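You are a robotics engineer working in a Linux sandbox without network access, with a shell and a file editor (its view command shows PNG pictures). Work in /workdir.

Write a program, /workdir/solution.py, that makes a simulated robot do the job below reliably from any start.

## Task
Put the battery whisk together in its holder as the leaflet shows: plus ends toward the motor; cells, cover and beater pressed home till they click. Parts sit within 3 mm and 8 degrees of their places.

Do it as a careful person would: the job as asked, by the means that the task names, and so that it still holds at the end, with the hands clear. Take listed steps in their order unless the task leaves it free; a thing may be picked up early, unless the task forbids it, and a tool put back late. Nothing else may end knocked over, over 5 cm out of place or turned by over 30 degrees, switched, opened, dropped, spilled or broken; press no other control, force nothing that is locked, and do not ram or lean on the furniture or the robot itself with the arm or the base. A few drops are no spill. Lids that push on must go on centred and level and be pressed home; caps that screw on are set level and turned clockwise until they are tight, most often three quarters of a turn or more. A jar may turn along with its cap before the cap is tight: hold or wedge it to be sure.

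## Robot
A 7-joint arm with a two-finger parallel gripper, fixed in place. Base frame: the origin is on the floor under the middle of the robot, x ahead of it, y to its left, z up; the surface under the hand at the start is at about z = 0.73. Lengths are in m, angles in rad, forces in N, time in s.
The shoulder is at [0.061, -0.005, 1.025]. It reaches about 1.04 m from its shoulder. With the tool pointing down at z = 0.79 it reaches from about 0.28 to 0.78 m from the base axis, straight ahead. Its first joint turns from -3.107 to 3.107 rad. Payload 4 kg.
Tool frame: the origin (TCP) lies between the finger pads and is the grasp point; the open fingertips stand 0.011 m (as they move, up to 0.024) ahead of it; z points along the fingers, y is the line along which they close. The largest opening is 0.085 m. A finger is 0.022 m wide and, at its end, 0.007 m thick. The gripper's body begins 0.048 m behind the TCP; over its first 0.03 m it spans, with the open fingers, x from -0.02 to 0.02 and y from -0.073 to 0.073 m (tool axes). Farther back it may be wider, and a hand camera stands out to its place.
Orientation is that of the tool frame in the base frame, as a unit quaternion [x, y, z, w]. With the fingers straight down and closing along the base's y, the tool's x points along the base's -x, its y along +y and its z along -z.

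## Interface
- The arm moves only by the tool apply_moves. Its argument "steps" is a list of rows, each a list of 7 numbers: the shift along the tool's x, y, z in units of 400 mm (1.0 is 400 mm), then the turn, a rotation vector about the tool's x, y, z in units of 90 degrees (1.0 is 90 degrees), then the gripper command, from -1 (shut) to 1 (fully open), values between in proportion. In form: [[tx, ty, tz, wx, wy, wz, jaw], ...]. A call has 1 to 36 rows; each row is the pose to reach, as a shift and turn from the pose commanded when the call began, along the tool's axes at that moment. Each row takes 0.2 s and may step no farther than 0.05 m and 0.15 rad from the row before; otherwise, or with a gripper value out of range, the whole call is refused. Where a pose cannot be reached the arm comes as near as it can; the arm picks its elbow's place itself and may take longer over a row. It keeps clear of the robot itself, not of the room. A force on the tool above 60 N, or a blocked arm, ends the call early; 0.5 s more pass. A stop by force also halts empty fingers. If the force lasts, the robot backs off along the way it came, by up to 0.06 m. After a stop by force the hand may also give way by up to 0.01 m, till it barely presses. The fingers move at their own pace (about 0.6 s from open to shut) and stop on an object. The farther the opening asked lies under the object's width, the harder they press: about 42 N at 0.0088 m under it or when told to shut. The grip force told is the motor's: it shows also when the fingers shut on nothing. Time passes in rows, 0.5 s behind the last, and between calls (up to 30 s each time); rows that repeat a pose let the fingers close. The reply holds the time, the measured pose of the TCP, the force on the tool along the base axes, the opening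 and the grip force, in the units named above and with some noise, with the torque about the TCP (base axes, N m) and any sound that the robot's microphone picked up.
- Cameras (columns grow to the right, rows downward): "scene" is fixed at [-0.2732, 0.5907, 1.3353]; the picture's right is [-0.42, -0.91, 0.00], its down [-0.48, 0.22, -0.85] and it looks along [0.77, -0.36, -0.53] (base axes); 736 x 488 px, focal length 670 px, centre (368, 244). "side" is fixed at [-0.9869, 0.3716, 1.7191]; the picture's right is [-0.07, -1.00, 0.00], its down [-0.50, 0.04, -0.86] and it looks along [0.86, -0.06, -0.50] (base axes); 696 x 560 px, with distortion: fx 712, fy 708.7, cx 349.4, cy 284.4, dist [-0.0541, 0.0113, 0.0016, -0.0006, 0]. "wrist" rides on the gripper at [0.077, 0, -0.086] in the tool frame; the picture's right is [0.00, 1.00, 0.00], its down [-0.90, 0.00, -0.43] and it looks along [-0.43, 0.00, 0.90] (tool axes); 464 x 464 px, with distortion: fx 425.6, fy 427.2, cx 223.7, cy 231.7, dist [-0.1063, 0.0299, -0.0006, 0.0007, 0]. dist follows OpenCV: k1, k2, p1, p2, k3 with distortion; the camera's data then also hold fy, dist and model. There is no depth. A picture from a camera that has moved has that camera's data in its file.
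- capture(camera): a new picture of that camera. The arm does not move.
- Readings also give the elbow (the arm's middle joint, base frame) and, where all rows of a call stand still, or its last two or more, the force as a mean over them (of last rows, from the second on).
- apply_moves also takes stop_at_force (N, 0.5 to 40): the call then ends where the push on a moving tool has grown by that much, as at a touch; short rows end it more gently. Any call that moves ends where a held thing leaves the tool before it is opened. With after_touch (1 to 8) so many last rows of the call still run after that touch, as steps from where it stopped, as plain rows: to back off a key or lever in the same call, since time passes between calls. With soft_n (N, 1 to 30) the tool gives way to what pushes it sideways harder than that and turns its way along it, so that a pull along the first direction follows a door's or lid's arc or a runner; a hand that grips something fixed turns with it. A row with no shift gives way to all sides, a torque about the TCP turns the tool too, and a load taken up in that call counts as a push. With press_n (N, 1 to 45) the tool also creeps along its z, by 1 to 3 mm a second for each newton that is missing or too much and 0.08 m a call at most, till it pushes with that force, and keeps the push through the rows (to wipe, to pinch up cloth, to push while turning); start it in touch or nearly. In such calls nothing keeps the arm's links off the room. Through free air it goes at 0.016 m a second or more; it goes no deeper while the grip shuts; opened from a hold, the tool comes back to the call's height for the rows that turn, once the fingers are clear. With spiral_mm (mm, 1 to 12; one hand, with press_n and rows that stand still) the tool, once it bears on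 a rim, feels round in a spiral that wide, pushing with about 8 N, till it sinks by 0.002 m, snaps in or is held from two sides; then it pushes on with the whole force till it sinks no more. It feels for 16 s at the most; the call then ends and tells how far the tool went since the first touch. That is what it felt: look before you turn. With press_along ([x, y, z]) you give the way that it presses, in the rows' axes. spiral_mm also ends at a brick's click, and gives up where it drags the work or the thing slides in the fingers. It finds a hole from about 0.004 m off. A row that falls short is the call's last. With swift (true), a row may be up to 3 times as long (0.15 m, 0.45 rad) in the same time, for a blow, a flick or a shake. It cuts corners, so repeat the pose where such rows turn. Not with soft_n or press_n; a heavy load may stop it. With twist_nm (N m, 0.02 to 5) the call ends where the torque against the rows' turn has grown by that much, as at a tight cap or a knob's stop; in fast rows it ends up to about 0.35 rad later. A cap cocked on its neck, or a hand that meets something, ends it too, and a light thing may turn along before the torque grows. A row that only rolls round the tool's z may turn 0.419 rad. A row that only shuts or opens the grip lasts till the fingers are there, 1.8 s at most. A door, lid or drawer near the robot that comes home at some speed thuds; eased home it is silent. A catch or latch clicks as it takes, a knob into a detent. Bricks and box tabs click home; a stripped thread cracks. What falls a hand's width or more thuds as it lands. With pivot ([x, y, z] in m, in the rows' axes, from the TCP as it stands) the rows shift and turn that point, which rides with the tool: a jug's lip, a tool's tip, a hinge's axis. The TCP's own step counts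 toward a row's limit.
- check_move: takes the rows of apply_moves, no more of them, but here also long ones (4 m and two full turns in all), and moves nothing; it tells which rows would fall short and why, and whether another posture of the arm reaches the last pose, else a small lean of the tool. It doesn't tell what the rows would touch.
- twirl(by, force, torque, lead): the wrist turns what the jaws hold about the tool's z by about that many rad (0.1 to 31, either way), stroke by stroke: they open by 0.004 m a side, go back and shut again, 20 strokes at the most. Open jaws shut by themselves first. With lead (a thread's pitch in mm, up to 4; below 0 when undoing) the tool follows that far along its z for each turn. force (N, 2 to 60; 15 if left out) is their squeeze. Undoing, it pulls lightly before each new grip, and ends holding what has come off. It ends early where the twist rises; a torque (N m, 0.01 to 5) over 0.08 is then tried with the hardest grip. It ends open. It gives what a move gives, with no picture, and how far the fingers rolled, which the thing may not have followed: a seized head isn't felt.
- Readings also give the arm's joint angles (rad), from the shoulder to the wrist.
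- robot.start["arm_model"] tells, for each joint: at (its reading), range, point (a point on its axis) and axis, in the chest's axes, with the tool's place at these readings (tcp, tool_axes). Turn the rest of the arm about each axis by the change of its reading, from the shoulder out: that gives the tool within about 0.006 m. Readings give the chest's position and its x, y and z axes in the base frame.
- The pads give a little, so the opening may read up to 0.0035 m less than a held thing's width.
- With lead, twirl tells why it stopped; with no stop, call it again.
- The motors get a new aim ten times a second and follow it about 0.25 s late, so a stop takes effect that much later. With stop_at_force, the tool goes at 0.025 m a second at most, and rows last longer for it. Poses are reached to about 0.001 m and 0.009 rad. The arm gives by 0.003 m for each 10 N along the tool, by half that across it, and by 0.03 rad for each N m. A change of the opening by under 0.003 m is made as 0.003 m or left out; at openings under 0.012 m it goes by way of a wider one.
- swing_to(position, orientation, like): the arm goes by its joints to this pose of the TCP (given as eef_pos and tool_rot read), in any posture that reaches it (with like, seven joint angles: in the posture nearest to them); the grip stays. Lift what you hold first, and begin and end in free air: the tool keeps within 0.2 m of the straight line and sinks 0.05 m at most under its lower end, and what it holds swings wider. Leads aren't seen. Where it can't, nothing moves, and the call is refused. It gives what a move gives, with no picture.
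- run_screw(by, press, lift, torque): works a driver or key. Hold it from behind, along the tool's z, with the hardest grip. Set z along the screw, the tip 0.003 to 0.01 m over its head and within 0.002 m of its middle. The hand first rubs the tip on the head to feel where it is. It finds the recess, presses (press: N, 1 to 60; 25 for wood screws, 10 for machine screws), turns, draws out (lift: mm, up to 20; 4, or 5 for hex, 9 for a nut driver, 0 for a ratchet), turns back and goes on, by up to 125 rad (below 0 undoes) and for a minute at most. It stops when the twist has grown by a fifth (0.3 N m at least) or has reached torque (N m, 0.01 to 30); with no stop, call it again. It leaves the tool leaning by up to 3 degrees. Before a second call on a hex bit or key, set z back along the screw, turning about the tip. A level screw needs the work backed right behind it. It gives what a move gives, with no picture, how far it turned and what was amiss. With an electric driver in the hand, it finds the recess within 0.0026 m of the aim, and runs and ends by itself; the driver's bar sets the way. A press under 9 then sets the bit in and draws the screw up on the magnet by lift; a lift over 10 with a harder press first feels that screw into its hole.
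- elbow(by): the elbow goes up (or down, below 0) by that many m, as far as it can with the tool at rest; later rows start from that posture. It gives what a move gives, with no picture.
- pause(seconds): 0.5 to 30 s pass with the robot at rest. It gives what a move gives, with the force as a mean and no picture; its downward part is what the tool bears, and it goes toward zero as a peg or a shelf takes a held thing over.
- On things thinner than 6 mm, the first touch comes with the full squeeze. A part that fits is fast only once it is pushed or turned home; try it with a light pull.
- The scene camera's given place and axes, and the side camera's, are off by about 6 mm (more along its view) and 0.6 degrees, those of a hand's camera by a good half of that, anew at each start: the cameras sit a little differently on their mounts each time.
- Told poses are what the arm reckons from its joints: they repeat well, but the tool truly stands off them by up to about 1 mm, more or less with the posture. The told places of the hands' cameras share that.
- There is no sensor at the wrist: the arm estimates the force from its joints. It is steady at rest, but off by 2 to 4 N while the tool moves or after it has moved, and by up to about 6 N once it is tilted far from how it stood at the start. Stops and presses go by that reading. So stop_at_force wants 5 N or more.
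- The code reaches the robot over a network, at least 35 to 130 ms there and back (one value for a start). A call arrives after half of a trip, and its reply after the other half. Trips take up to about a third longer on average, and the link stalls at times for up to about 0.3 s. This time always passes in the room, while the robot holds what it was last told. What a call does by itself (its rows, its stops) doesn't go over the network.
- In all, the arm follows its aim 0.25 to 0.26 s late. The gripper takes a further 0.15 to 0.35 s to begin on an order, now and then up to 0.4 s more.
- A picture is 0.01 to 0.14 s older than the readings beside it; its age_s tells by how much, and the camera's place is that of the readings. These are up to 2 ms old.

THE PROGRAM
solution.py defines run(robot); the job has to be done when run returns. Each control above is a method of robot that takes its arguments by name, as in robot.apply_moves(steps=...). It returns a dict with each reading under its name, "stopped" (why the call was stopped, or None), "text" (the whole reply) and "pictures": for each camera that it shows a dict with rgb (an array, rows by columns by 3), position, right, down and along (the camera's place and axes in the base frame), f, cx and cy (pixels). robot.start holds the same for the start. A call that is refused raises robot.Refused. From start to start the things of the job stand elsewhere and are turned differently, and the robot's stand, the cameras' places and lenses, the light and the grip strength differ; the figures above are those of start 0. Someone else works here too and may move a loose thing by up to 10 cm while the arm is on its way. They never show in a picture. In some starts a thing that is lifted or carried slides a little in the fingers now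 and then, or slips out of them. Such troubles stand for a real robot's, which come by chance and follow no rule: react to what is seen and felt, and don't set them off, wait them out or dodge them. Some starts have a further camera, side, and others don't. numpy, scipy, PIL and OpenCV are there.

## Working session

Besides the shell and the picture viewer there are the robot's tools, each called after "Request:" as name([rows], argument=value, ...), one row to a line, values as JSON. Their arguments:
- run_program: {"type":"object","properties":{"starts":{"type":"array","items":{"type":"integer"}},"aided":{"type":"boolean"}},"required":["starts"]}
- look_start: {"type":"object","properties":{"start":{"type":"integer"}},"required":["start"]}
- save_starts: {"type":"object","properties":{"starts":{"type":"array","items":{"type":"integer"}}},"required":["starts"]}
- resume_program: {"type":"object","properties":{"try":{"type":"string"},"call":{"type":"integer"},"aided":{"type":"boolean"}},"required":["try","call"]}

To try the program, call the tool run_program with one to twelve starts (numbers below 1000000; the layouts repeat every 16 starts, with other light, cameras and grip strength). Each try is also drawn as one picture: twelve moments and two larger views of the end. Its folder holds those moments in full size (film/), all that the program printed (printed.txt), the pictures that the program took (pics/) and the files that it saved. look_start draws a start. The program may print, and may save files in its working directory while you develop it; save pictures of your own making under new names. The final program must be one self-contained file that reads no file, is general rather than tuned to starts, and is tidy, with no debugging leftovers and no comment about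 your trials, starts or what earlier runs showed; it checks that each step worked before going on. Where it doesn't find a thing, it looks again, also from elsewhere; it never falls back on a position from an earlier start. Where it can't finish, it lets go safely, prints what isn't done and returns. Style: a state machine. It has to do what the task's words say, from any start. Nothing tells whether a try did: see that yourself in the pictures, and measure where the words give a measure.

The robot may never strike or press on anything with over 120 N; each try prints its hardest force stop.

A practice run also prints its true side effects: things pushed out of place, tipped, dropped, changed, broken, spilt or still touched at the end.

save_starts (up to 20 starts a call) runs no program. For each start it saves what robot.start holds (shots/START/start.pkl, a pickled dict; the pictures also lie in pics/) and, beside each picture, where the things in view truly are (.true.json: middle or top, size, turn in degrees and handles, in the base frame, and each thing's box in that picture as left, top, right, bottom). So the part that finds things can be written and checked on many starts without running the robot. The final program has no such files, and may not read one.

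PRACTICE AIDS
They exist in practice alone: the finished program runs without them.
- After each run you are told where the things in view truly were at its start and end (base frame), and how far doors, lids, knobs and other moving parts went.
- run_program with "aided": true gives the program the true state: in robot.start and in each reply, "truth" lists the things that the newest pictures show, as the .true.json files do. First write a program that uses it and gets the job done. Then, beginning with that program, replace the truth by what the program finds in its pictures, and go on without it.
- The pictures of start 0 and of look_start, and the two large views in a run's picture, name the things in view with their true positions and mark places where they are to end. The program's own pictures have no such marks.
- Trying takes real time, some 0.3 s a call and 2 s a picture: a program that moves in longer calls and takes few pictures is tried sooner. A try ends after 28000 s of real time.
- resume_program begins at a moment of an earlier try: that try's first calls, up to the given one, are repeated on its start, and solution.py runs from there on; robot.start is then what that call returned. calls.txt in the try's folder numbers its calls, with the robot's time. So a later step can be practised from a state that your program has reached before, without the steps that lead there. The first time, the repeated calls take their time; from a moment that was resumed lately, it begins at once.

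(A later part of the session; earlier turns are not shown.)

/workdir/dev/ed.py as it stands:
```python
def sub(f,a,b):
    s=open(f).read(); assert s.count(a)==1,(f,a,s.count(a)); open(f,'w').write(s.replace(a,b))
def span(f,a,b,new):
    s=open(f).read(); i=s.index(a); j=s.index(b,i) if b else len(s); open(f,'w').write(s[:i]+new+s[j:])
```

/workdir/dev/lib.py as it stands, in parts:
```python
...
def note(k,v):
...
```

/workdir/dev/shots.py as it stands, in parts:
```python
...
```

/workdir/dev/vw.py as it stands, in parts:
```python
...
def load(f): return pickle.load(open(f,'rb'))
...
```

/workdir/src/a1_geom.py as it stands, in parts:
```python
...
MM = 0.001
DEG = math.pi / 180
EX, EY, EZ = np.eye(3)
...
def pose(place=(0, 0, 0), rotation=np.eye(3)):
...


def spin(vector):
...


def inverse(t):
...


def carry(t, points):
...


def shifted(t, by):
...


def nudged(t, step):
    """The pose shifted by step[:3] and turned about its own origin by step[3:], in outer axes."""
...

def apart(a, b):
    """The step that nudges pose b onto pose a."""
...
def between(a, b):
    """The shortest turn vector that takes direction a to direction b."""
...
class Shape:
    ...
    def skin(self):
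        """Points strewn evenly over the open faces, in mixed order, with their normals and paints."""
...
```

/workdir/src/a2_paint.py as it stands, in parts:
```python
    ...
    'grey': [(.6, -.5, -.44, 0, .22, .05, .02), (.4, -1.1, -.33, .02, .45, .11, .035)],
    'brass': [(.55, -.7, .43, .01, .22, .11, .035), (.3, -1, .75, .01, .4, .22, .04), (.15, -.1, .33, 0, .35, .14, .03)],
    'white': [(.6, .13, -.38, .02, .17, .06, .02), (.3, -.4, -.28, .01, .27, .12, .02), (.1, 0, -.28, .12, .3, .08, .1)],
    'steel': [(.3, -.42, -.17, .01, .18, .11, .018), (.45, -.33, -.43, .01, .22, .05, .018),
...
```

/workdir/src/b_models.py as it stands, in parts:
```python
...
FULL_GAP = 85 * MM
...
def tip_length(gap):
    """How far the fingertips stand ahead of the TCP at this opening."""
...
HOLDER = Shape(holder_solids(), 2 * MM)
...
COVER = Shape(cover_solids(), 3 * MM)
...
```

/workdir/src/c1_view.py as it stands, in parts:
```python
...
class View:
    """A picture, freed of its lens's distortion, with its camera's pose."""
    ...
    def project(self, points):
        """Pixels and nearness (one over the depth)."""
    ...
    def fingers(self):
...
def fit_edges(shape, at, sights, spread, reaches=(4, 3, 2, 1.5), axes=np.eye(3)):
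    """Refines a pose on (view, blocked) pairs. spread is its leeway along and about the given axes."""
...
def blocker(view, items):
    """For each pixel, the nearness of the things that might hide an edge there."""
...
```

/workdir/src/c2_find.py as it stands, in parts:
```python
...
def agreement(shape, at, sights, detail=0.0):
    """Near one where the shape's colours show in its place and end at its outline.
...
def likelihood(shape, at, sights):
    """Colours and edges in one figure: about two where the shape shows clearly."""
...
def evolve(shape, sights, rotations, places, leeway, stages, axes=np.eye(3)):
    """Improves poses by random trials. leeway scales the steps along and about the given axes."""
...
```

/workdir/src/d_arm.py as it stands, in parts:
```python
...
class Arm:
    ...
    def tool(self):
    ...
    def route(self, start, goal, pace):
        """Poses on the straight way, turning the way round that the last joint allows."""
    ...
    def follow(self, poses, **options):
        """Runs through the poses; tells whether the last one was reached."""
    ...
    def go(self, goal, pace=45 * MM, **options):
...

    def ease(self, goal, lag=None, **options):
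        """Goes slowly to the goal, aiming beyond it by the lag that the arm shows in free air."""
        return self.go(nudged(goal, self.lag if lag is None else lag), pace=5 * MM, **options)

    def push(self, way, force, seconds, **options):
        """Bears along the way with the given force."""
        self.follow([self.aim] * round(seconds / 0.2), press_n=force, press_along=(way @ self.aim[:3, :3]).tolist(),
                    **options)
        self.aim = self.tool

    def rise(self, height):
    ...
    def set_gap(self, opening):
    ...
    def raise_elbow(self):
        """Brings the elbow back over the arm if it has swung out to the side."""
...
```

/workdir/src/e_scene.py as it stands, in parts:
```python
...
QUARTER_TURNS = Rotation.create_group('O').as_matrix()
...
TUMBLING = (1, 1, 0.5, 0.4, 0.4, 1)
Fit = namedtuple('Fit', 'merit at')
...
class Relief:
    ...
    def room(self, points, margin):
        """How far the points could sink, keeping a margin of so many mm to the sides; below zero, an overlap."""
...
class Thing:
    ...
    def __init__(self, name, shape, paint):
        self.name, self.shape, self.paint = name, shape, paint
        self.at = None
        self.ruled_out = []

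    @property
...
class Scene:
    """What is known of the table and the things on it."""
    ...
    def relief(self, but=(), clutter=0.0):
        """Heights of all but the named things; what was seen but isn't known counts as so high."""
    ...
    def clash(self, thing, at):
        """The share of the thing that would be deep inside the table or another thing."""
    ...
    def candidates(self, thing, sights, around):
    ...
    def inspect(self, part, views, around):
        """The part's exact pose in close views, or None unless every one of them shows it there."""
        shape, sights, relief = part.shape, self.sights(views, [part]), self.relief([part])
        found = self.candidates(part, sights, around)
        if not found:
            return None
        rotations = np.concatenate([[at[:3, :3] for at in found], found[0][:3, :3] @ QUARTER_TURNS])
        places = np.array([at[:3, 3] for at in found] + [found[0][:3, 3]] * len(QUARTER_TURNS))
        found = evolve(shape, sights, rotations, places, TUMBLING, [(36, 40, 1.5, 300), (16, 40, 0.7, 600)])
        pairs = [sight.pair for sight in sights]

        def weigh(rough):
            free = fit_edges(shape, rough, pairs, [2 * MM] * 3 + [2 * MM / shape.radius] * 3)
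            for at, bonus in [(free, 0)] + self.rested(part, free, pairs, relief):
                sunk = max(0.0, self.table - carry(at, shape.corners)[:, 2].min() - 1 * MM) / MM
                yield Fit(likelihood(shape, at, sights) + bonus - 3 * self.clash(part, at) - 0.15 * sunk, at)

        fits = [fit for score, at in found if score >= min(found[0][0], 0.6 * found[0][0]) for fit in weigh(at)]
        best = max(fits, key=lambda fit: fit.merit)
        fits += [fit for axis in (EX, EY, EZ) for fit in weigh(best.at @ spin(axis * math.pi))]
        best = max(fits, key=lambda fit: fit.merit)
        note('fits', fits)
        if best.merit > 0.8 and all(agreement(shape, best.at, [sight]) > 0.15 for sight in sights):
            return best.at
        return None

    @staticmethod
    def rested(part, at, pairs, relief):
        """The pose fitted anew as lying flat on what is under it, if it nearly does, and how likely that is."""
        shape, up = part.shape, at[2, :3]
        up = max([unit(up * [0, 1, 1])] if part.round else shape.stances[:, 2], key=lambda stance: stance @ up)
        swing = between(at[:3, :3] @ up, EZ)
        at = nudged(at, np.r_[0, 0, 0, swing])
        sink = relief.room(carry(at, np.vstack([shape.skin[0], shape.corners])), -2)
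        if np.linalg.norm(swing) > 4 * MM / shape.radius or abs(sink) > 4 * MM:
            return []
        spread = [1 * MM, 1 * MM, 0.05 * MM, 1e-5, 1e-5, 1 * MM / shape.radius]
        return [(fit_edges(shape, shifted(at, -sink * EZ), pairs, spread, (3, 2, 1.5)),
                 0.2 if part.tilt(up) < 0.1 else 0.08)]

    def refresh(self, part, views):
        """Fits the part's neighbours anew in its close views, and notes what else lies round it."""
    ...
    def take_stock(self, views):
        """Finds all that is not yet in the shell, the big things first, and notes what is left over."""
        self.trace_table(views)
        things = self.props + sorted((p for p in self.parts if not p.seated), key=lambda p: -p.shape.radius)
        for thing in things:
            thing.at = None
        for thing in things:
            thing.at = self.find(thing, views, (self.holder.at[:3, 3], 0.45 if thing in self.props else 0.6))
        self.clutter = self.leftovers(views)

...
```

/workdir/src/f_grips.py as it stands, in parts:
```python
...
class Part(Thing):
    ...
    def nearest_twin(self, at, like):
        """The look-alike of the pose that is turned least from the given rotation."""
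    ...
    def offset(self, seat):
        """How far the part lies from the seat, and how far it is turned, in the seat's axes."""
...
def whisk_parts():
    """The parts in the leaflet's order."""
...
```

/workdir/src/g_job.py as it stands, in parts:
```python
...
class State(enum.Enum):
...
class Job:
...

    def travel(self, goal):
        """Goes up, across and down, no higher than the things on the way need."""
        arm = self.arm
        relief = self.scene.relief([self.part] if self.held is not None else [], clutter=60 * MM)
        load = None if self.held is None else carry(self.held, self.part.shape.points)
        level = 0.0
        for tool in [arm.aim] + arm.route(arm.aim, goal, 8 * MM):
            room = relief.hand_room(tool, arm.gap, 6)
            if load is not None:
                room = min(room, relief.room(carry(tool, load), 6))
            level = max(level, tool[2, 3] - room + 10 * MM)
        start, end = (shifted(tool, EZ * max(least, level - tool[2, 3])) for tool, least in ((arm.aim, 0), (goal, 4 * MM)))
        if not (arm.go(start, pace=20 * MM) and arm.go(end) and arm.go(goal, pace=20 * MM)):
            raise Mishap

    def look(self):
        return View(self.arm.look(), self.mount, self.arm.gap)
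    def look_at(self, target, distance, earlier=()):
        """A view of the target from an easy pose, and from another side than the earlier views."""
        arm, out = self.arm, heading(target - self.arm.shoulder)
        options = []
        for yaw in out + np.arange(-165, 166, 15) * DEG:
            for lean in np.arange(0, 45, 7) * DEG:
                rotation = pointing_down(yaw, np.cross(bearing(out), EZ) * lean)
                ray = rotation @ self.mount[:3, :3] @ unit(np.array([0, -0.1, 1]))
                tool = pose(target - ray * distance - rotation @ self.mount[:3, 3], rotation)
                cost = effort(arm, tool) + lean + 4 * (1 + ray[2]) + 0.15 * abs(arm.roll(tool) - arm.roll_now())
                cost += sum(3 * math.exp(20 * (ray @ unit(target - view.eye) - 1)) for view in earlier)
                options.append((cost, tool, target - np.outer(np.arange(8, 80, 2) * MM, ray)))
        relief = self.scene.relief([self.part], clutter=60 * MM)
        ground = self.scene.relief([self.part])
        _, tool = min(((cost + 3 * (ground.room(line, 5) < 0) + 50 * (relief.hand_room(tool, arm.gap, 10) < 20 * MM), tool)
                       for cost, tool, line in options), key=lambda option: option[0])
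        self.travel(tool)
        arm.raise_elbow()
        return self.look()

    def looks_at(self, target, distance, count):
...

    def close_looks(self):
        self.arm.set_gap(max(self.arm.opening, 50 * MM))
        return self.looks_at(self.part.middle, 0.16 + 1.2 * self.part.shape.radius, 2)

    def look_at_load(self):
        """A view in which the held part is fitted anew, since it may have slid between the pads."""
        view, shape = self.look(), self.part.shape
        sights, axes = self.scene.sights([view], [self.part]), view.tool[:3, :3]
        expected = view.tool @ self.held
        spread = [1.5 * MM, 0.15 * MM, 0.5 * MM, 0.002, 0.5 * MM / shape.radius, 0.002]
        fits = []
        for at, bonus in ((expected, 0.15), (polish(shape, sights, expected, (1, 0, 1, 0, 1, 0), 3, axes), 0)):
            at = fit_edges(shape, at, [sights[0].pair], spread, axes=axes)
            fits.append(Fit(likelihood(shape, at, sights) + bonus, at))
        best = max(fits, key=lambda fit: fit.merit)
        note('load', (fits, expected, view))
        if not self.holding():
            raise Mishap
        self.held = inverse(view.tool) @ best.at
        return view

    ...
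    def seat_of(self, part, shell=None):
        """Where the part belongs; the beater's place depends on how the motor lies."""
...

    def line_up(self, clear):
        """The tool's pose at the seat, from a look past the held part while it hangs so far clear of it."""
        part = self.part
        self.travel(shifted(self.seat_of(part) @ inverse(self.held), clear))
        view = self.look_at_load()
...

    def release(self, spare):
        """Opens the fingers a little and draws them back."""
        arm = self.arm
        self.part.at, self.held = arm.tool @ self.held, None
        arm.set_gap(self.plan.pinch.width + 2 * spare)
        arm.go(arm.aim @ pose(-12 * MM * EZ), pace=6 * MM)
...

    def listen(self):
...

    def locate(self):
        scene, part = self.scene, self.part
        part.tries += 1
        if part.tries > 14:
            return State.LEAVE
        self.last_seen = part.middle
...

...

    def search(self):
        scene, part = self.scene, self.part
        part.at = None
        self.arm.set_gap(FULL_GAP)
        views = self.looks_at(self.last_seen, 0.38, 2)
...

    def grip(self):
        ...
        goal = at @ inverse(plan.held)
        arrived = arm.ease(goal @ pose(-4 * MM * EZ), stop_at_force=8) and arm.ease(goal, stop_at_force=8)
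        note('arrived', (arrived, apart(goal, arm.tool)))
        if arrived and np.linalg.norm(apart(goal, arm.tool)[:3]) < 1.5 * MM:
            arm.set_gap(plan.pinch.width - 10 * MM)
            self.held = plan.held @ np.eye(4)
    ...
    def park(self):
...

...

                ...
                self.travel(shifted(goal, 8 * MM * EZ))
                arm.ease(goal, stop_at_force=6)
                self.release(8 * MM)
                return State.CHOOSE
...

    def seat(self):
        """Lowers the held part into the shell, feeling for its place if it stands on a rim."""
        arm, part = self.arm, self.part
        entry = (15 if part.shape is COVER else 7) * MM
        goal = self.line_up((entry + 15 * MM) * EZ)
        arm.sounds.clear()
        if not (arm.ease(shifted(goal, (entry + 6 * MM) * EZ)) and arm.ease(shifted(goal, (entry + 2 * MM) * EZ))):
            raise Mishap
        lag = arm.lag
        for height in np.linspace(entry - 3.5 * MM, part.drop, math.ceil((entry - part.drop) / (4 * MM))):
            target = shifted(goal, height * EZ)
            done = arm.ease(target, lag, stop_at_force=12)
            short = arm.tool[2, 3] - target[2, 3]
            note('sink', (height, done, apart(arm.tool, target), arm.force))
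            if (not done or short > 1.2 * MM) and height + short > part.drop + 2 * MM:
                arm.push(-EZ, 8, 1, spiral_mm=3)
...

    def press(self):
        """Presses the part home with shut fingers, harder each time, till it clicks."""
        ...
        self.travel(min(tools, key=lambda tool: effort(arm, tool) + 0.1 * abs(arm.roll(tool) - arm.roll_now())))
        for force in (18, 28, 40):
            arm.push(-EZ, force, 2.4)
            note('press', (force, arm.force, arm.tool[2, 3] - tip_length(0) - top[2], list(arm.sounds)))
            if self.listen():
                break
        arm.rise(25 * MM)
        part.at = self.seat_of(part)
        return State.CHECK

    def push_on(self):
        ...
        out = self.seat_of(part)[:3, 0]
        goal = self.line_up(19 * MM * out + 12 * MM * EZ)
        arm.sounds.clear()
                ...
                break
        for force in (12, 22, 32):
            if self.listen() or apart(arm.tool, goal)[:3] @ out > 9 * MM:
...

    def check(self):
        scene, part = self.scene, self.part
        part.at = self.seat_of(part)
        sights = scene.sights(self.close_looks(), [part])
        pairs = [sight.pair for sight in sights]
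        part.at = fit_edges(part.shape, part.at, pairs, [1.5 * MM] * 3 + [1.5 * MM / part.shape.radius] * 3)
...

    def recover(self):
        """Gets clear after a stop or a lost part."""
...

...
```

View /workdir/view/o.png

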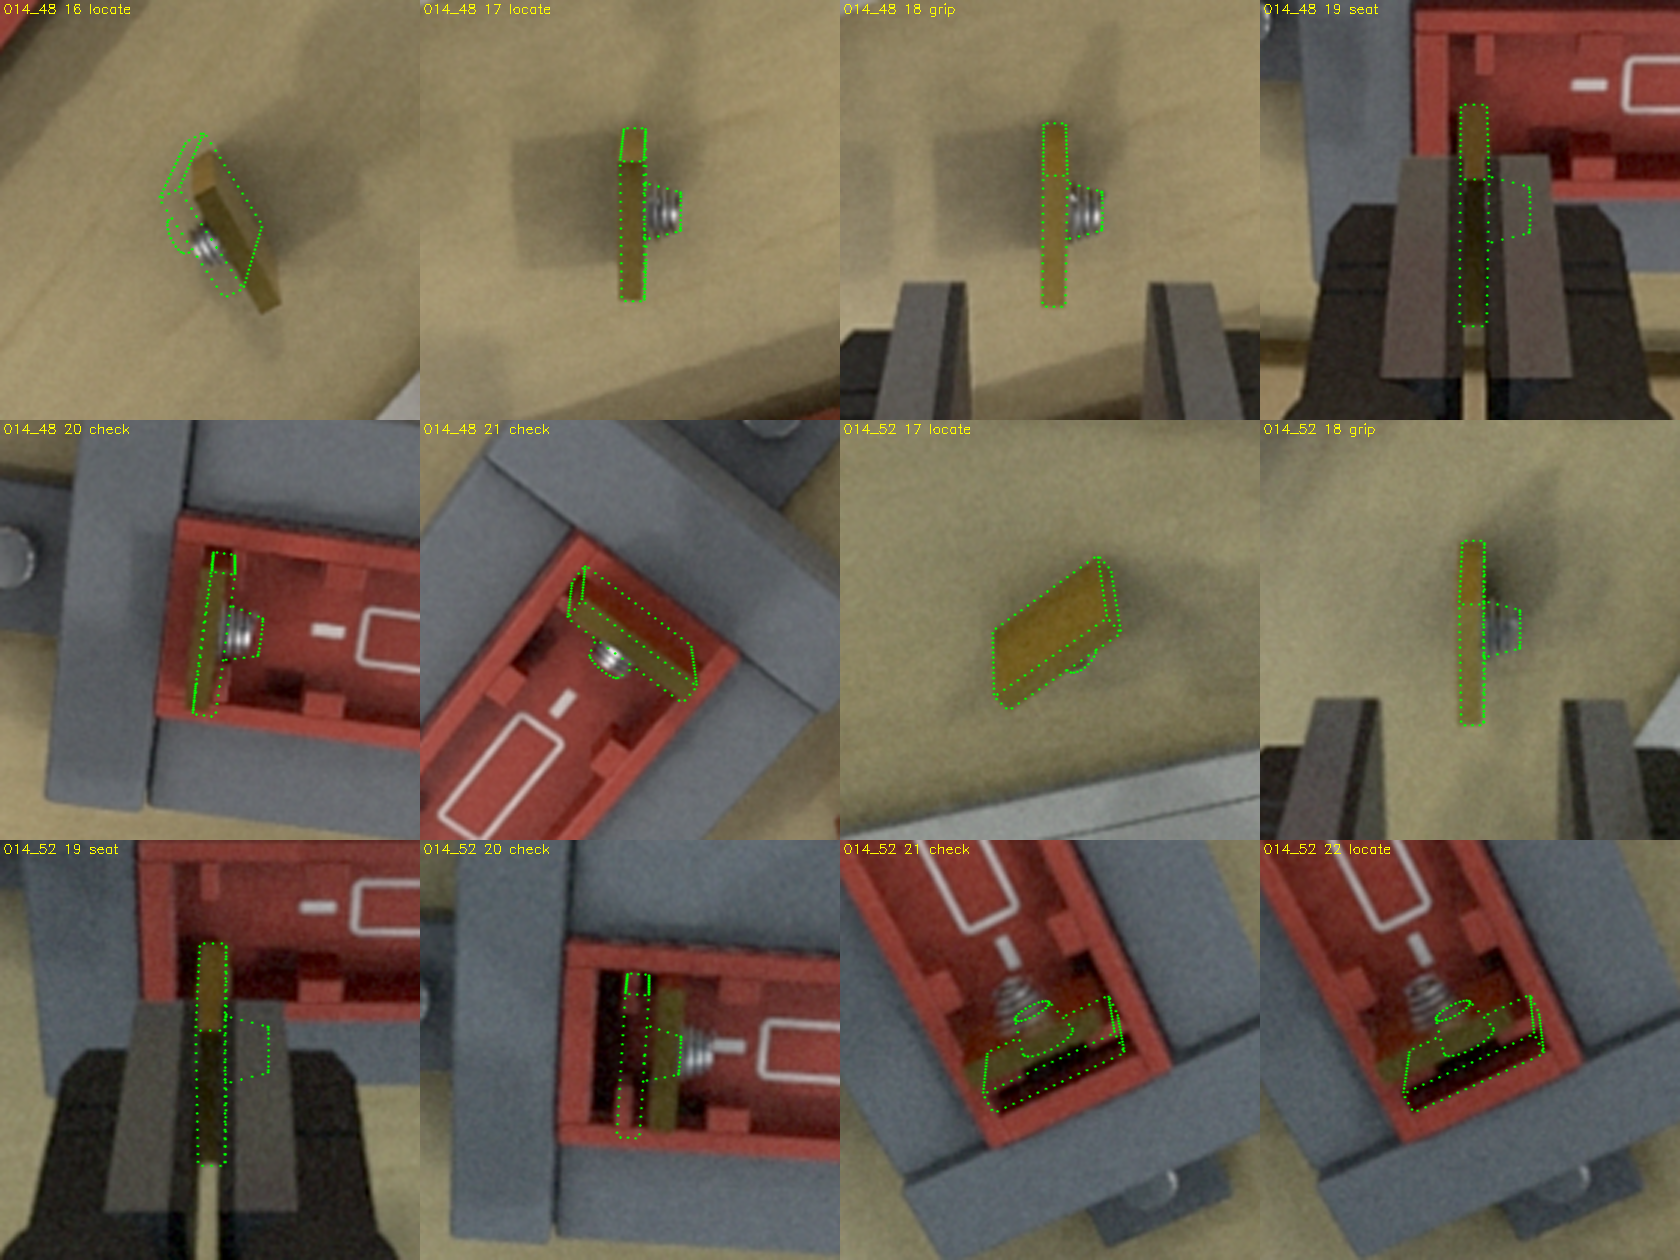

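```bash
cd /workdir && ./py - <<'E'
from ed import *
sub('src/a2_paint.py',"    'brass': [(.55, -.7, .43, .01, .22, .11, .035), (.3, -1, .75, .01, .4, .22, .04), (.15, -.1, .33, 0, .35, .14, .03)],\n",
"    'brass': [(.5, -.7, .43, .01, .22, .11, .035), (.3, -1, .75, .01, .4, .22, .04), (.12, -.1, .33, 0, .35, .14, .03),\n              (.08, -1.4, .55, .5, .35, .2, .3)],\n")
f='src/d_arm.py'
span(f,"    def ease(self","    def push(self",'''    def home_in(self, goal, way):
        """Comes to the goal in short strokes along the way, aiming off by the arm's lag, till it is dead on."""
        lag = self.lag
        for _ in range(5):
            if not self.follow(self.route(self.aim, nudged(shifted(goal, -4 * MM * way), lag), 8 * MM) + [nudged(goal, lag)]):
                raise Mishap
            miss = apart(goal, self.tool)
            if np.linalg.norm(np.cross(miss[:3], way)) < 0.25 * MM and np.linalg.norm(miss[3:]) < 0.3 * DEG:
                break
            lag += 0.8 * miss

    def advance(self, goal, lag, force):
        """Goes on gently toward the goal; tells the step by which the tool ends short of it."""
        self.go(nudged(goal, lag), pace=5 * MM, stop_at_force=force)
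        return apart(goal, self.tool)

''')
f='src/e_scene.py'
span(f,"        found = self.candidates(part, sights, around)\n        if not found:","        pairs = [sight.pair for sight in sights]\n\n        def weigh",'''        found = self.candidates(part, sights, around) + [part.at]
        rotations = np.concatenate([[at[:3, :3] for at in found], found[0][:3, :3] @ QUARTER_TURNS])
        places = np.array([at[:3, 3] for at in found] + [found[0][:3, 3]] * len(QUARTER_TURNS))
        found = evolve(shape, sights, rotations, places, TUMBLING, [(36, 40, 1.5, 300), (16, 40, 0.7, 600)])
''')
span(f,"        def weigh(rough):","    @staticmethod\n    def rested",'''        def weigh(rough):
            free = fit_edges(shape, rough, pairs, [2 * MM] * 3 + [2 * MM / shape.radius] * 3)
            for at, bonus in [(free, 0)] + self.rested(part, rough if rough is part.at else free, pairs, relief):
                sunk = max(0.0, self.table - carry(at, shape.corners)[:, 2].min() - 1 * MM) / MM
                yield Fit(likelihood(shape, at, sights) + bonus - 3 * self.clash(part, at) - 0.15 * sunk, at)

        found = [at for score, at in found if score > 0.6 * found[0][0] > 0] + [part.at]
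        fits = [fit for at in found for fit in weigh(at)]
        best = max(fits, key=lambda fit: fit.merit)
        fits += [fit for axis in (EX, EY, EZ) for fit in weigh(best.at @ spin(axis * math.pi))]
        best = max(fits, key=lambda fit: fit.merit)
        note('fits', fits)
        note('each', np.array([likelihood(shape, best.at, [sight]) for sight in sights]))
        if best.merit > 1 and all(likelihood(shape, best.at, [sight]) > 0.6 for sight in sights):
            return best.at
        return None

''')
f='src/g_job.py'
sub(f,'''        if not (arm.go(start, pace=20 * MM) and arm.go(end) and arm.go(goal, pace=20 * MM)):
            raise Mishap
''','''        if not (arm.go(start, pace=20 * MM) and arm.go(end) and arm.go(goal, pace=20 * MM)):
            if exact or arm.reply['stopped']:
                raise Mishap
''')
sub(f,"def travel(self, goal):","def travel(self, goal, exact=True):")
sub(f,"        self.travel(tool)\n        arm.raise_elbow()","        self.travel(tool, exact=False)\n        arm.raise_elbow()")
span(f,"    def close_looks(self):","    def look_at_load(self):",'''    def examine(self):
        """Takes close looks at the part and names the state that its pose calls for."""
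        scene, part = self.scene, self.part
        self.last_seen = part.middle
        around = (part.middle, part.shape.radius + 30 * MM)
        self.arm.set_gap(max(self.arm.opening, 50 * MM))
        views = self.looks_at(part.middle, 0.16 + 1.2 * part.shape.radius, 2)
        at = scene.inspect(part, views, around)
        if at is None:
            views = [views[1], self.look_at(part.middle, 0.2 + part.shape.radius, views)]
            at = scene.inspect(part, views, around)
        if at is None:
            part.ruled_out.append(self.last_seen)
            return State.SEARCH
        part.at = at
        off = part.offset(self.seat_of(part))
        note('offset', off)
        far, turned = np.linalg.norm(off[:3]), np.linalg.norm(off[3:])
        if (far < 2.5 * MM and turned < 7 * DEG and part.push is None) or (far < 6 * MM and part.clicked):
            part.seated = True
            return State.CHOOSE
        if part.push is not None and part.push[2] and far < 6 * MM and turned < 10 * DEG and part.presses < 2:
            return State.PRESS
        scene.refresh(part, views)
        return State.GRIP

''')
span(f,"    def line_up(self","    def release(self",'''    def line_up(self):
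        """The tool's pose with the part at its seat, from a look past the part at the shell round that seat."""
        part, view = self.part, self.look_at_load()
        others = [(p.shape, p.at) for p in self.scene.parts if p.seated]
        blocked = blocker(view, view.fingers() + others + [(part.shape, view.tool @ self.held)])
        middle, near = view.project(self.seat_of(part)[:3, 3])
        far = np.linalg.norm(np.dstack(np.meshgrid(*map(np.arange, view.size))) - middle, axis=2)
        blocked[far > (part.shape.radius + 25 * MM) * near * view.focal[0]] = math.inf
        shell = fit_edges(HOLDER, self.scene.holder.at, [(view, blocked)], [1 * MM, 1 * MM, 0.1 * MM, 1e-4, 1e-4, 0.002])
        note('shell', shell)
        return self.seat_of(part, shell) @ inverse(self.held)

    def hover(self, clear):
        self.travel(shifted(self.seat_of(self.part) @ inverse(self.held), clear))

    def lower(self, goal, entry):
        """Lowers the held part from the height at which it enters; false if it comes to stand on something."""
        arm, drop = self.arm, self.part.drop
        arm.home_in(shifted(goal, (entry + 2 * MM) * EZ), -EZ)
        lag = arm.lag
        note('sink', (entry + 2 * MM, True, apart(arm.tool, shifted(goal, (entry + 2 * MM) * EZ)), arm.force))
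        for height in np.linspace(entry - 3.5 * MM, drop, math.ceil((entry - drop) / (4 * MM))):
            short = -arm.advance(shifted(goal, height * EZ), lag, 12)[2]
            note('sink', (height, True, apart(arm.tool, shifted(goal, height * EZ)), arm.force))
            if short > 1.5 * MM:
                return height + short < drop + 2.5 * MM
        return True

''')
span(f,"    def locate(self):","    def search(self):",'''    def locate(self):
        self.part.tries += 1
        return self.examine() if self.part.tries < 15 else State.LEAVE

''')
span(f,"        arrived = arm.ease(goal @","            arm.set_gap(plan.pinch.width - 10",'''        short = arm.advance(goal @ pose(-4 * MM * EZ), arm.lag, 8)
        if np.linalg.norm(short[:3]) < 2.5 * MM:
            short = arm.advance(goal, arm.lag, 8)
        note('arrived', (True, short))
        if np.linalg.norm(short[:3]) < 2 * MM:
''')
sub(f,"                arm.ease(goal, stop_at_force=6)\n","                arm.advance(goal, arm.lag, 6)\n")
span(f,"    def seat(self):","    def press(self):",'''    def seat(self):
        """Lowers the held part into the shell; where it stands on a rim, looks again and tries beside that."""
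        arm, part = self.arm, self.part
        entry = (15 if part.shape is COVER else 7) * MM
        self.hover((entry + 15 * MM) * EZ)
        arm.sounds.clear()
        for along, across in ((0, 0), (0, 0), (-0.5, 0), (0.5, 0), (-1, 0.6), (1, -0.6), (-0.3, -1), (0.3, 1)):
            goal = shifted(self.line_up(), self.scene.holder.at[:3, :3] @ [along * MM, across * MM, 0])
            if self.lower(goal, entry):
                self.release(4.5 * MM)
                return State.CHECK if part.push is None else State.PRESS
            arm.go(shifted(goal, (entry + 3 * MM) * EZ), pace=5 * MM)
        return State.PARK

''')
span(f,"        goal = self.line_up(19","        for force in (12, 22, 32):",'''        self.hover(22 * MM * out + 8 * MM * EZ)
        goal = self.line_up()
        arm.sounds.clear()
        arm.home_in(shifted(goal, 17 * MM * out), -out)
        lag = arm.lag
        for ahead in (10 * MM, 3 * MM):
            short = -arm.advance(shifted(goal, ahead * out), lag, 12)[:3] @ out
            note('slide', (ahead, True, apart(arm.tool, shifted(goal, ahead * out)), arm.force))
            if short > 2 * MM and ahead + short > 9 * MM:
                arm.push(-out, 10, 1, spiral_mm=3)
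                note('spiral', (arm.reply['text'], apart(arm.tool, goal)))
                break
''')
span(f,"    def check(self):","    def recover(self):",'''    def check(self):
        self.part.at = self.seat_of(self.part)
        return self.examine()

''')
E
./mk; cat > dev/w9.py <<'E'
"""re-run inspect on recorded locate/check pairs: w9.py runs tag [part]"""
from shots import *
def scene_at(d,s):
    sc=Scene(whisk_parts()); sc.table=s['table']; sc.outline=s['outline']
    for t in [sc.holder]+sc.props+sc.parts: t.at=s['things'][t.name]
    for p in sc.parts: p.seated=p.name in s['seated']
    return sc,next(p for p in sc.parts if p.name==s['part'])
if __name__=='__main__':
  for run in sorted(glob.glob('/workdir/runs/'+sys.argv[1])):
    d=load(run+'/data.pkl'); S=d['shots']; k=0
    while k<len(S)-1:
        a,b=S[k:k+2]
        if a['tag']==b['tag']==sys.argv[2] and a['part']==b['part'] and (len(sys.argv)<4 or a['part'].startswith(sys.argv[3])):
            sc,p=scene_at(d,a); V=[View(s['pic'],s['mount'],s['gap']) for s in (a,b)]
            at=sc.inspect(p,V,(p.middle,0.03+p.shape.radius)); F=sorted(NOTES['fits'],key=lambda f:-f.merit); p.at=F[0].at; o=p.offset(sc.holder.at@p.seat)
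            r=[f.merit for f in F if np.linalg.norm(apart(p.nearest_twin(f.at,p.at[:3,:3]),p.at)[3:])>0.4]+[0]
            print(run[-11:],k,'%-14s'%p.name,at is not None,'%.2f rival %.2f'%(F[0].merit,r[0]),NOTES['each'],(o[:3]*1000).round(1),(o[3:]/DEG).round(0)); k+=1
        k+=1
E
./py dev/w9.py '014*' check; ./py dev/w9.py '013*' check spring
```

```text
014_start48 20 spring contact True 1.53 rival 1.52 [1.59 1.25] [-1.3 -0.1  1.5] [90.  0.  0.]
014_start49 20 spring contact True 1.91 rival 1.76 [1.75 1.57] [-0.2 -0.1  0. ] [-0. -0. -0.]
014_start49 26 switch block   True 1.88 rival 1.51 [1.91 1.78] [-0.1 -0.4  1.2] [-0.  0.  1.]
014_start49 32 motor          True 1.92 rival 1.65 [1.81 1.99] [ 0.3 -0.4  0.3] [-5.  0. -0.]
014_start49 38 front cell     True 1.87 rival 1.28 [1.82 1.46] [ 1.1 -0.7 -0.1] [-0. -0.  0.]
014_start49 44 rear cell      True 1.66 rival 1.12 [1.63 1.26] [ 1.  -0.5 -0.1] [-0. -0.  0.]
014_start49 50 cover          True 1.90 rival 1.58 [1.89 1.85] [ 0.  -3.8  3.3] [   8.   -7. -179.]
014_start49 56 cover          True 1.91 rival 1.80 [1.97 1.8 ] [-0.1 -0.3  1. ] [-2.  0. -0.]
014_start49 62 beater         True 1.81 rival 0.88 [1.35 1.87] [-0.6 -0.7 -1.3] [-0. -0.  0.]
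014_start52 20 spring contact True 1.51 rival 1.41 [1.54 1.1 ] [4.2 0.9 0. ] [-0.  0. -0.]
014_start58 21 spring contact True 1.93 rival 1.83 [1.69 1.7 ] [-0.6  0.6  0. ] [-0. -0.  0.]
014_start58 27 switch block   True 2.12 rival 1.62 [1.88 1.88] [-0.   0.6  0. ] [-0. -0. -1.]
014_start58 33 motor          True 1.81 rival 1.51 [1.59 1.61] [-0.5  0.5  0. ] [-0. -0. -0.]
014_start58 39 front cell     True 1.72 rival 1.18 [1.68 1.33] [ 0.7 -0.2 -0.1] [ 0. -0. -0.]
014_start58 45 rear cell      True 1.68 rival 1.16 [1.69 1.25] [ 1.  -0.5 -0.1] [ 0. -0.  0.]
014_start58 51 cover          True 1.93 rival 1.86 [1.81 2.05] [ 0.6  0.3 -1. ] [-0.  0.  0.]
014_start58 57 beater         True 1.77 rival 1.03 [1.48 1.66] [-0.3  0.7 -1.3] [ 0. -0.  0.]
013_start38 41 spring contact True 1.67 rival 1.62 [1.67 1.27] [ 0.3 -0.5 -0. ] [-0.  0.  0.]
013_start41 18 spring contact True 1.82 rival 1.68 [1.58 1.56] [-0.6 -0.3  0. ] [-0. -0. -0.]
```

```bash
cd /workdir && grep -A48 'LOCATE cover' runs/014_start49/log.txt | head -52 | cut -c1-220; ./py dev/shots.py 4 014_49:47,48,49,-50,-51,52,55,56
```

```text
#223 s46 LOCATE cover
   fit 2.02 rival 1.76 at [-99.3 -48.9 -18. ] up [ 0. -0.  1.] yaw -4
   offset [-99.3 -48.9 -28.5 | -0.2 -0.1 -3.9]
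#229 s48 GRIP cover
   plan ('cost 0.40 width 28 open 44 lean 0', [-20.2, 0.0, 19.0], None)
   hover [0.2 -0.3 -0.0 | -0.0 -0.0 -0.0]
   arrived True [0.3 0.0 0.1 | -0.1 0.0 0.2]
#237 s49 SEAT cover
   load 2.01 [-0.3 0.0 -0.2 | 0.0 -0.1 -0.1] 1.67 [-1.2 0.1 -0.1 | 0.0 0.8 -0.1] gap 0.028
   shell [0.0 0.2 0.1 | -0.0 0.0 0.0]
   sink 0.0115 True [-0.2 0.9 0.6 | -0.0 -0.1 0.4] [0.35 0.92 0.5 ]
   sink 0.0085 True [-0.1 1.1 3.1 | -0.1 -0.5 0.3] [0.28 0.44 3.6 ]
   spiral [-0.8 -1.3 5.3 | 0.2 -1.9 1.1] ['mean force: [0.01, 0.93, 7.4]', 'the tool went since the first touch: [-0.002, -0.0011, -0.0059]']
#250 s50 PRESS cover
   press (18, array([ 0.5,  1.2, 17.7]), np.float64(0.007058889087921516), [])
   press (28, array([-1.4, -1.4, 28.6]), np.float64(0.006558889087921571), [])
   press (40, array([-3.9, -3.7, 40.6]), np.float64(0.006358889087921482), [])
#258 s50 CHECK cover
   check (np.float64(0.21080171748878349), np.float64(-0.07140818235300261))
#266 s52 LOCATE cover
   fit 1.73 rival 1.55 at [-0.1 -3.6 14.6] up [-0.08  0.02  1.  ] yaw -179
   offset [-0.1 -3.6 4.1 | 7.7 -2.6 -179.1]
#272 s54 GRIP cover
   plan ('cost 0.01 width 28 open 44 lean 5', [0.0, 0.0, 19.0], None)
   hover [-0.0 0.1 0.0 | 0.0 0.0 0.0]
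   arrived True [0.3 -0.6 -0.6 | -0.3 0.4 0.1]
#280 s55 SEAT cover
   load 1.25 [-0.3 -0.0 -1.1 | -0.0 -0.1 -0.2] 0.20 [0.5 0.0 9.7 | 0.0 -0.8 -0.0] gap 0.0288
   shell [0.3 -0.2 -0.2 | -0.0 0.0 0.0]
   sink 0.0115 True [0.3 -0.2 -0.4 | -0.2 0.3 0.1] [ 1.06  1.06 -0.  ]
   sink 0.0085 True [0.5 -0.2 -0.3 | -0.2 0.3 0.2] [0.92 0.78 0.7 ]
   sink 0.0055 True [0.5 -0.4 -0.1 | -0.2 0.3 0.2] [-0.   0.   0.2]
   sink 0.0025 True [0.4 0.1 -0.3 | -0.3 0.1 0.2] [ 0.21 -0.07  1.2 ]
#293 s56 PRESS cover
   press (18, array([-4.3, -2.3, 17.7]), np.float64(0.00038857745461040594), [])
   #299 apply_moves None snap  [0.5814, 0.445, 0.7985] [-8.2, -5.6, 28.1] [0.548, 1.203, -0.56, 0.71, 0.539, 1.319, 1.438]
   press (28, array([-8.2, -5.6, 28.1]), np.float64(-0.000611422545389595), ['snap'])
#300 s56 CHECK cover
   check (np.float64(1.8836066848346293), np.float64(0.28601490845723987))
   offset [-0.1 -0.2 0.9 | -0.8 0.1 -0.0]
#308 s58 CHOOSE cover
#308 s58 LOCATE beater
   fit 2.06 rival 0.99 at [50.6 69.3 -4.5] up [ 0.   -0.75  0.66] yaw 14
   offset [-44.7 69.6 -12.0 | -0.0 -0.0 14.2]
#314 s60 GRIP beater
   plan ('cost 0.68 width 12 open 28 lean 13', [10.0, 0.0, 20.6], None)
   hover [0.4 -0.0 0.0 | -0.0 -0.0 0.3]
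   arrived True [-0.4 0.0 -0.6 | 0.3 0.1 0.1]
#322 s61 PUSH_ON beater
   load 1.99 [-0.6 0.1 -0.1 | -0.0 -0.1 -0.1] 1.77 [-3.6 0.1 5.5 | -0.0 -10.8 -0.0] gap 0.012
   shell [0.2 -0.1 -0.0 | -0.0 0.0 0.0]
   slide 11 True [0.9 1.1 1.2 | 0.1 0.0 0.1] [-0.07  0.07 -0.1 ]
```

View /workdir/view/o.png

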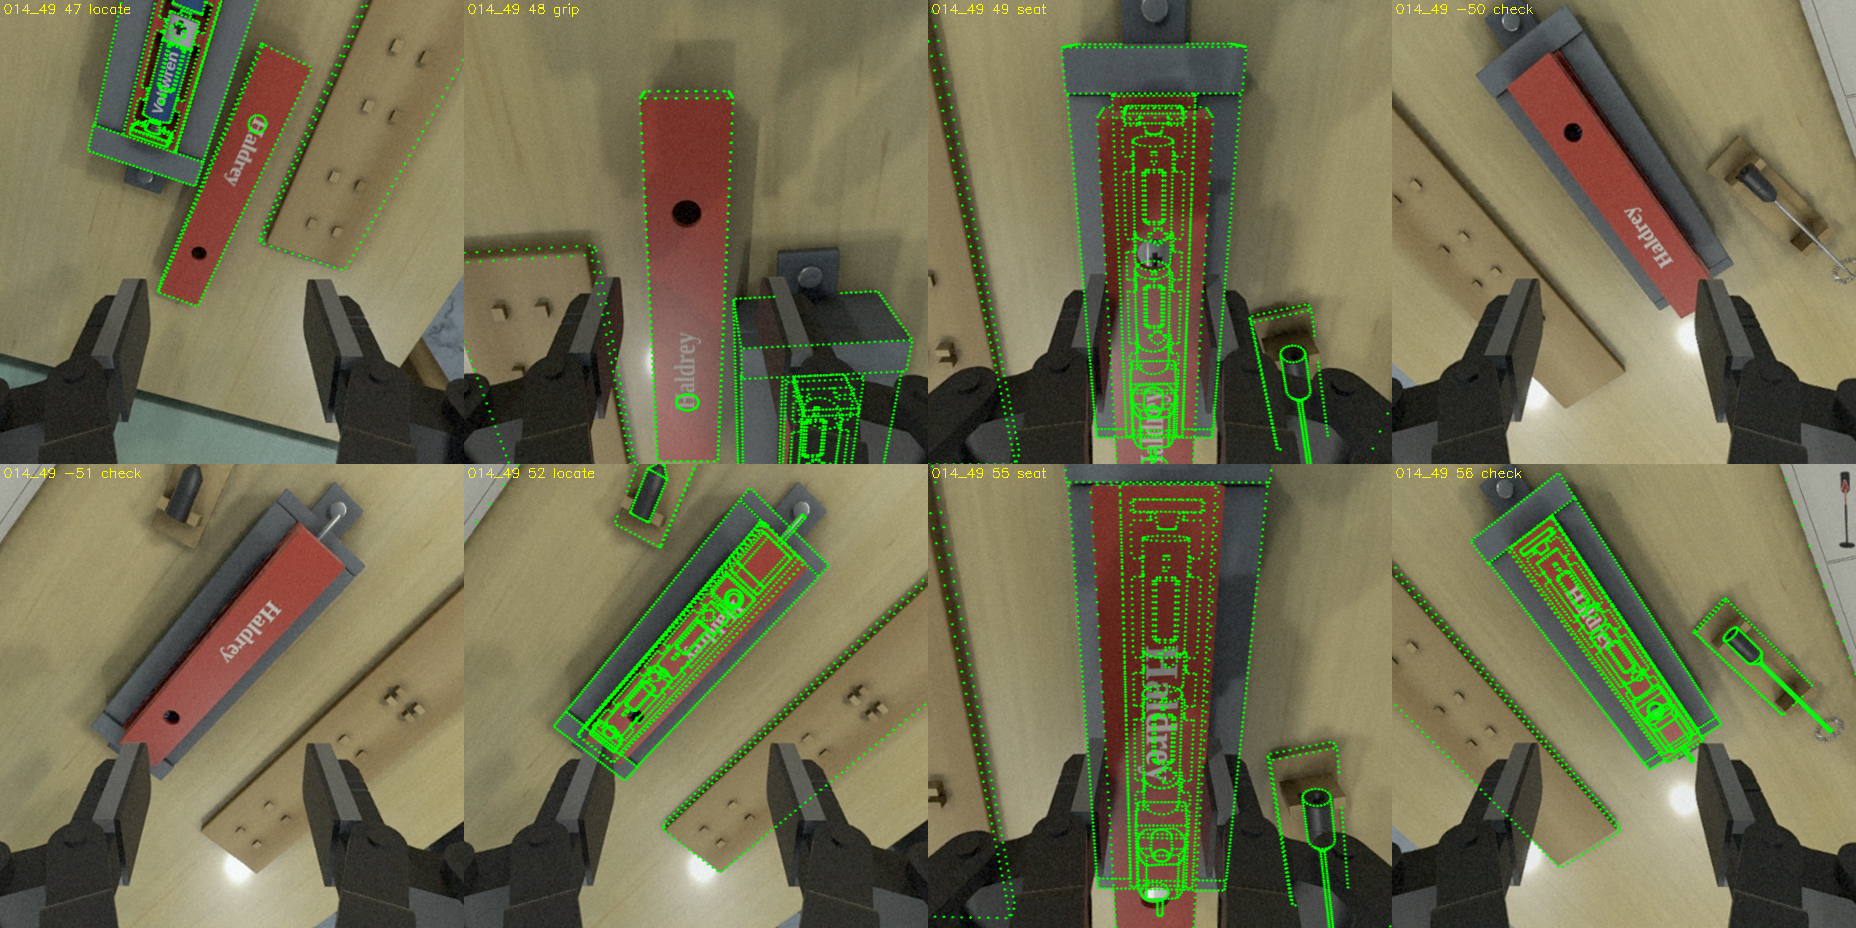

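```bash
cd /workdir && ./py - <<'E'
from ed import *
f='src/e_scene.py'
span(f,"        def weigh(rough):","        note('fits', fits)",'''        def weigh(rough, trust=0.0):
            free = fit_edges(shape, rough, pairs, [2 * MM] * 3 + [2 * MM / shape.radius] * 3)
            rested = self.rested(part, free, pairs, relief) + self.rested(part, rough, pairs, relief)
            for at, bonus in [(free, 0)] + rested:
                sunk = max(0.0, self.table - carry(at, shape.corners)[:, 2].min() - 1 * MM) / MM
                yield Fit(likelihood(shape, at, sights) + trust + bonus - 3 * self.clash(part, at) - 0.15 * sunk, at)

        fits = [fit for score, at in found if score > 0.6 * found[0][0] > 0 for fit in weigh(at)]
        fits += weigh(part.at, 0.15 * part.placed)
        best = max(fits, key=lambda fit: fit.merit)
        fits += [fit for axis in (EX, EY, EZ) for fit in weigh(best.at @ spin(axis * math.pi))]
        best = max(fits, key=lambda fit: fit.merit)
        if shape is COVER:
            ends = best.at, best.at @ spin(EZ * math.pi)
            note('ends', np.array([agreement(shape, at, sights, 1) for at in ends]))
            best = Fit(best.merit, max(ends, key=lambda at: agreement(shape, at, sights, 1)))
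            fits.append(Fit(best.merit + 1e-6, best.at))
''')
span(f,"        swing = between(at[:3, :3] @ up, EZ)","        spread = [1 * MM, 1 * MM, 0.05",'''        swing = between(at[:3, :3] @ up, EZ)
        moved = np.linalg.norm(np.cross(swing, shape.corners @ at[:3, :3].T), axis=1).max()
        at = nudged(at, np.r_[0, 0, 0, swing])
        sink = relief.room(carry(at, np.vstack([shape.skin[0], shape.corners])), -2)
        if moved > 4 * MM or abs(sink) > 4 * MM:
            return []
''')
sub(f,"        self.ruled_out = []\n","        self.placed = False\n        self.ruled_out = []\n")
sub(f,"            thing.at = None\n","            thing.at, thing.placed = None, False\n")
f='src/g_job.py'
sub(f,"        self.part.at, self.held = arm.tool @ self.held, None\n","        self.part.at, self.part.placed, self.held = arm.tool @ self.held, True, None\n")
sub(f,"        part.at = None\n        self.arm.set_gap(FULL_GAP)","        part.at, part.placed = None, False\n        self.arm.set_gap(FULL_GAP)")
sub(f,'''        for force in (18, 28, 40):
            arm.push(-EZ, force, 2.4)
''','''        for force in (7, 20, 30, 42):
            arm.push(-EZ, force, 2.4)
''')
sub(f,'''            if self.listen():
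                break
        arm.rise(25 * MM)
        part.at = self.seat_of(part)
''','''            if self.listen() or arm.tool[2, 3] - tip_length(0) - top[2] > 5 * MM:
                break
        arm.rise(25 * MM)
''')
sub('dev/w9.py',"            sc,p=scene_at(d,a);","            sc,p=scene_at(d,a); p.placed=a['tag']=='check';")
sub('dev/w9.py',"NOTES['each'],","NOTES['each'],NOTES.pop('ends',''),")
E
./mk; ./py dev/w9.py '014*' check spring;  ./py dev/w9.py '01[34]*' locate cover | awk '$2<60'; ./py dev/w9.py '014*' check cover
```

```text
014_start48 20 spring contact True 1.67 rival 1.53 [1.38 1.58]  [-1.3 -0.3  2.3] [0. 0. 0.]
014_start49 20 spring contact True 2.06 rival 1.76 [1.75 1.57]  [-0.2 -0.1  0. ] [-0. -0. -0.]
014_start52 20 spring contact True 1.52 rival 1.41 [1.55 1.1 ]  [4.2 0.9 0. ] [-0.  0. -0.]
014_start58 21 spring contact True 2.06 rival 1.83 [1.71 1.64]  [-0.6  0.5  0. ] [-0. -0.  0.]
013_start41 44 cover          True 2.18 rival 1.99 [1.99 1.94] [0.64 0.36] [-129.3   99.5  -29.2] [ -0.   0. 156.]
013_start41 50 cover          True 2.00 rival 2.00 [1.9  1.89] [0.03 0.09] [-0.6 -0.5  0.3] [  -0.   -1. -180.]
013_start41 56 cover          True 1.46 rival 1.29 [1.45 1.45] [-0.01 -0.1 ] [-0.4 -0.3  3.2] [ -0. -21. 179.]
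014_start49 46 cover          True 2.23 rival 2.03 [2.03 1.99] [0.6  0.32] [-99.2 -48.9 -28.5] [ -0.   0. 176.]
014_start49 52 cover          True 1.70 rival 1.62 [1.68 1.66] [ 0.28 -0.04] [-0.6 -3.7  5.3] [   4.   -6. -179.]
014_start58 47 cover          True 2.03 rival 1.85 [1.73 1.89] [0.63 0.36] [-197.8   70.8  -29. ] [ -0.   0. 119.]
014_start49 50 cover          True 1.83 rival 1.72 [1.96 1.67] [ 0.29 -0.04] [-0.2 -3.4  4.5] [   8.   -3. -179.]
014_start49 56 cover          True 2.05 rival 1.80 [1.96 1.79] [0.14 0.1 ] [-0.1 -0.2  1. ] [-1.  0. -0.]
014_start58 51 cover          True 2.08 rival 2.08 [1.75 1.88] [0.08 0.12] [ 0.6  0.3 -1. ] [  -0.   -0. -180.]
```

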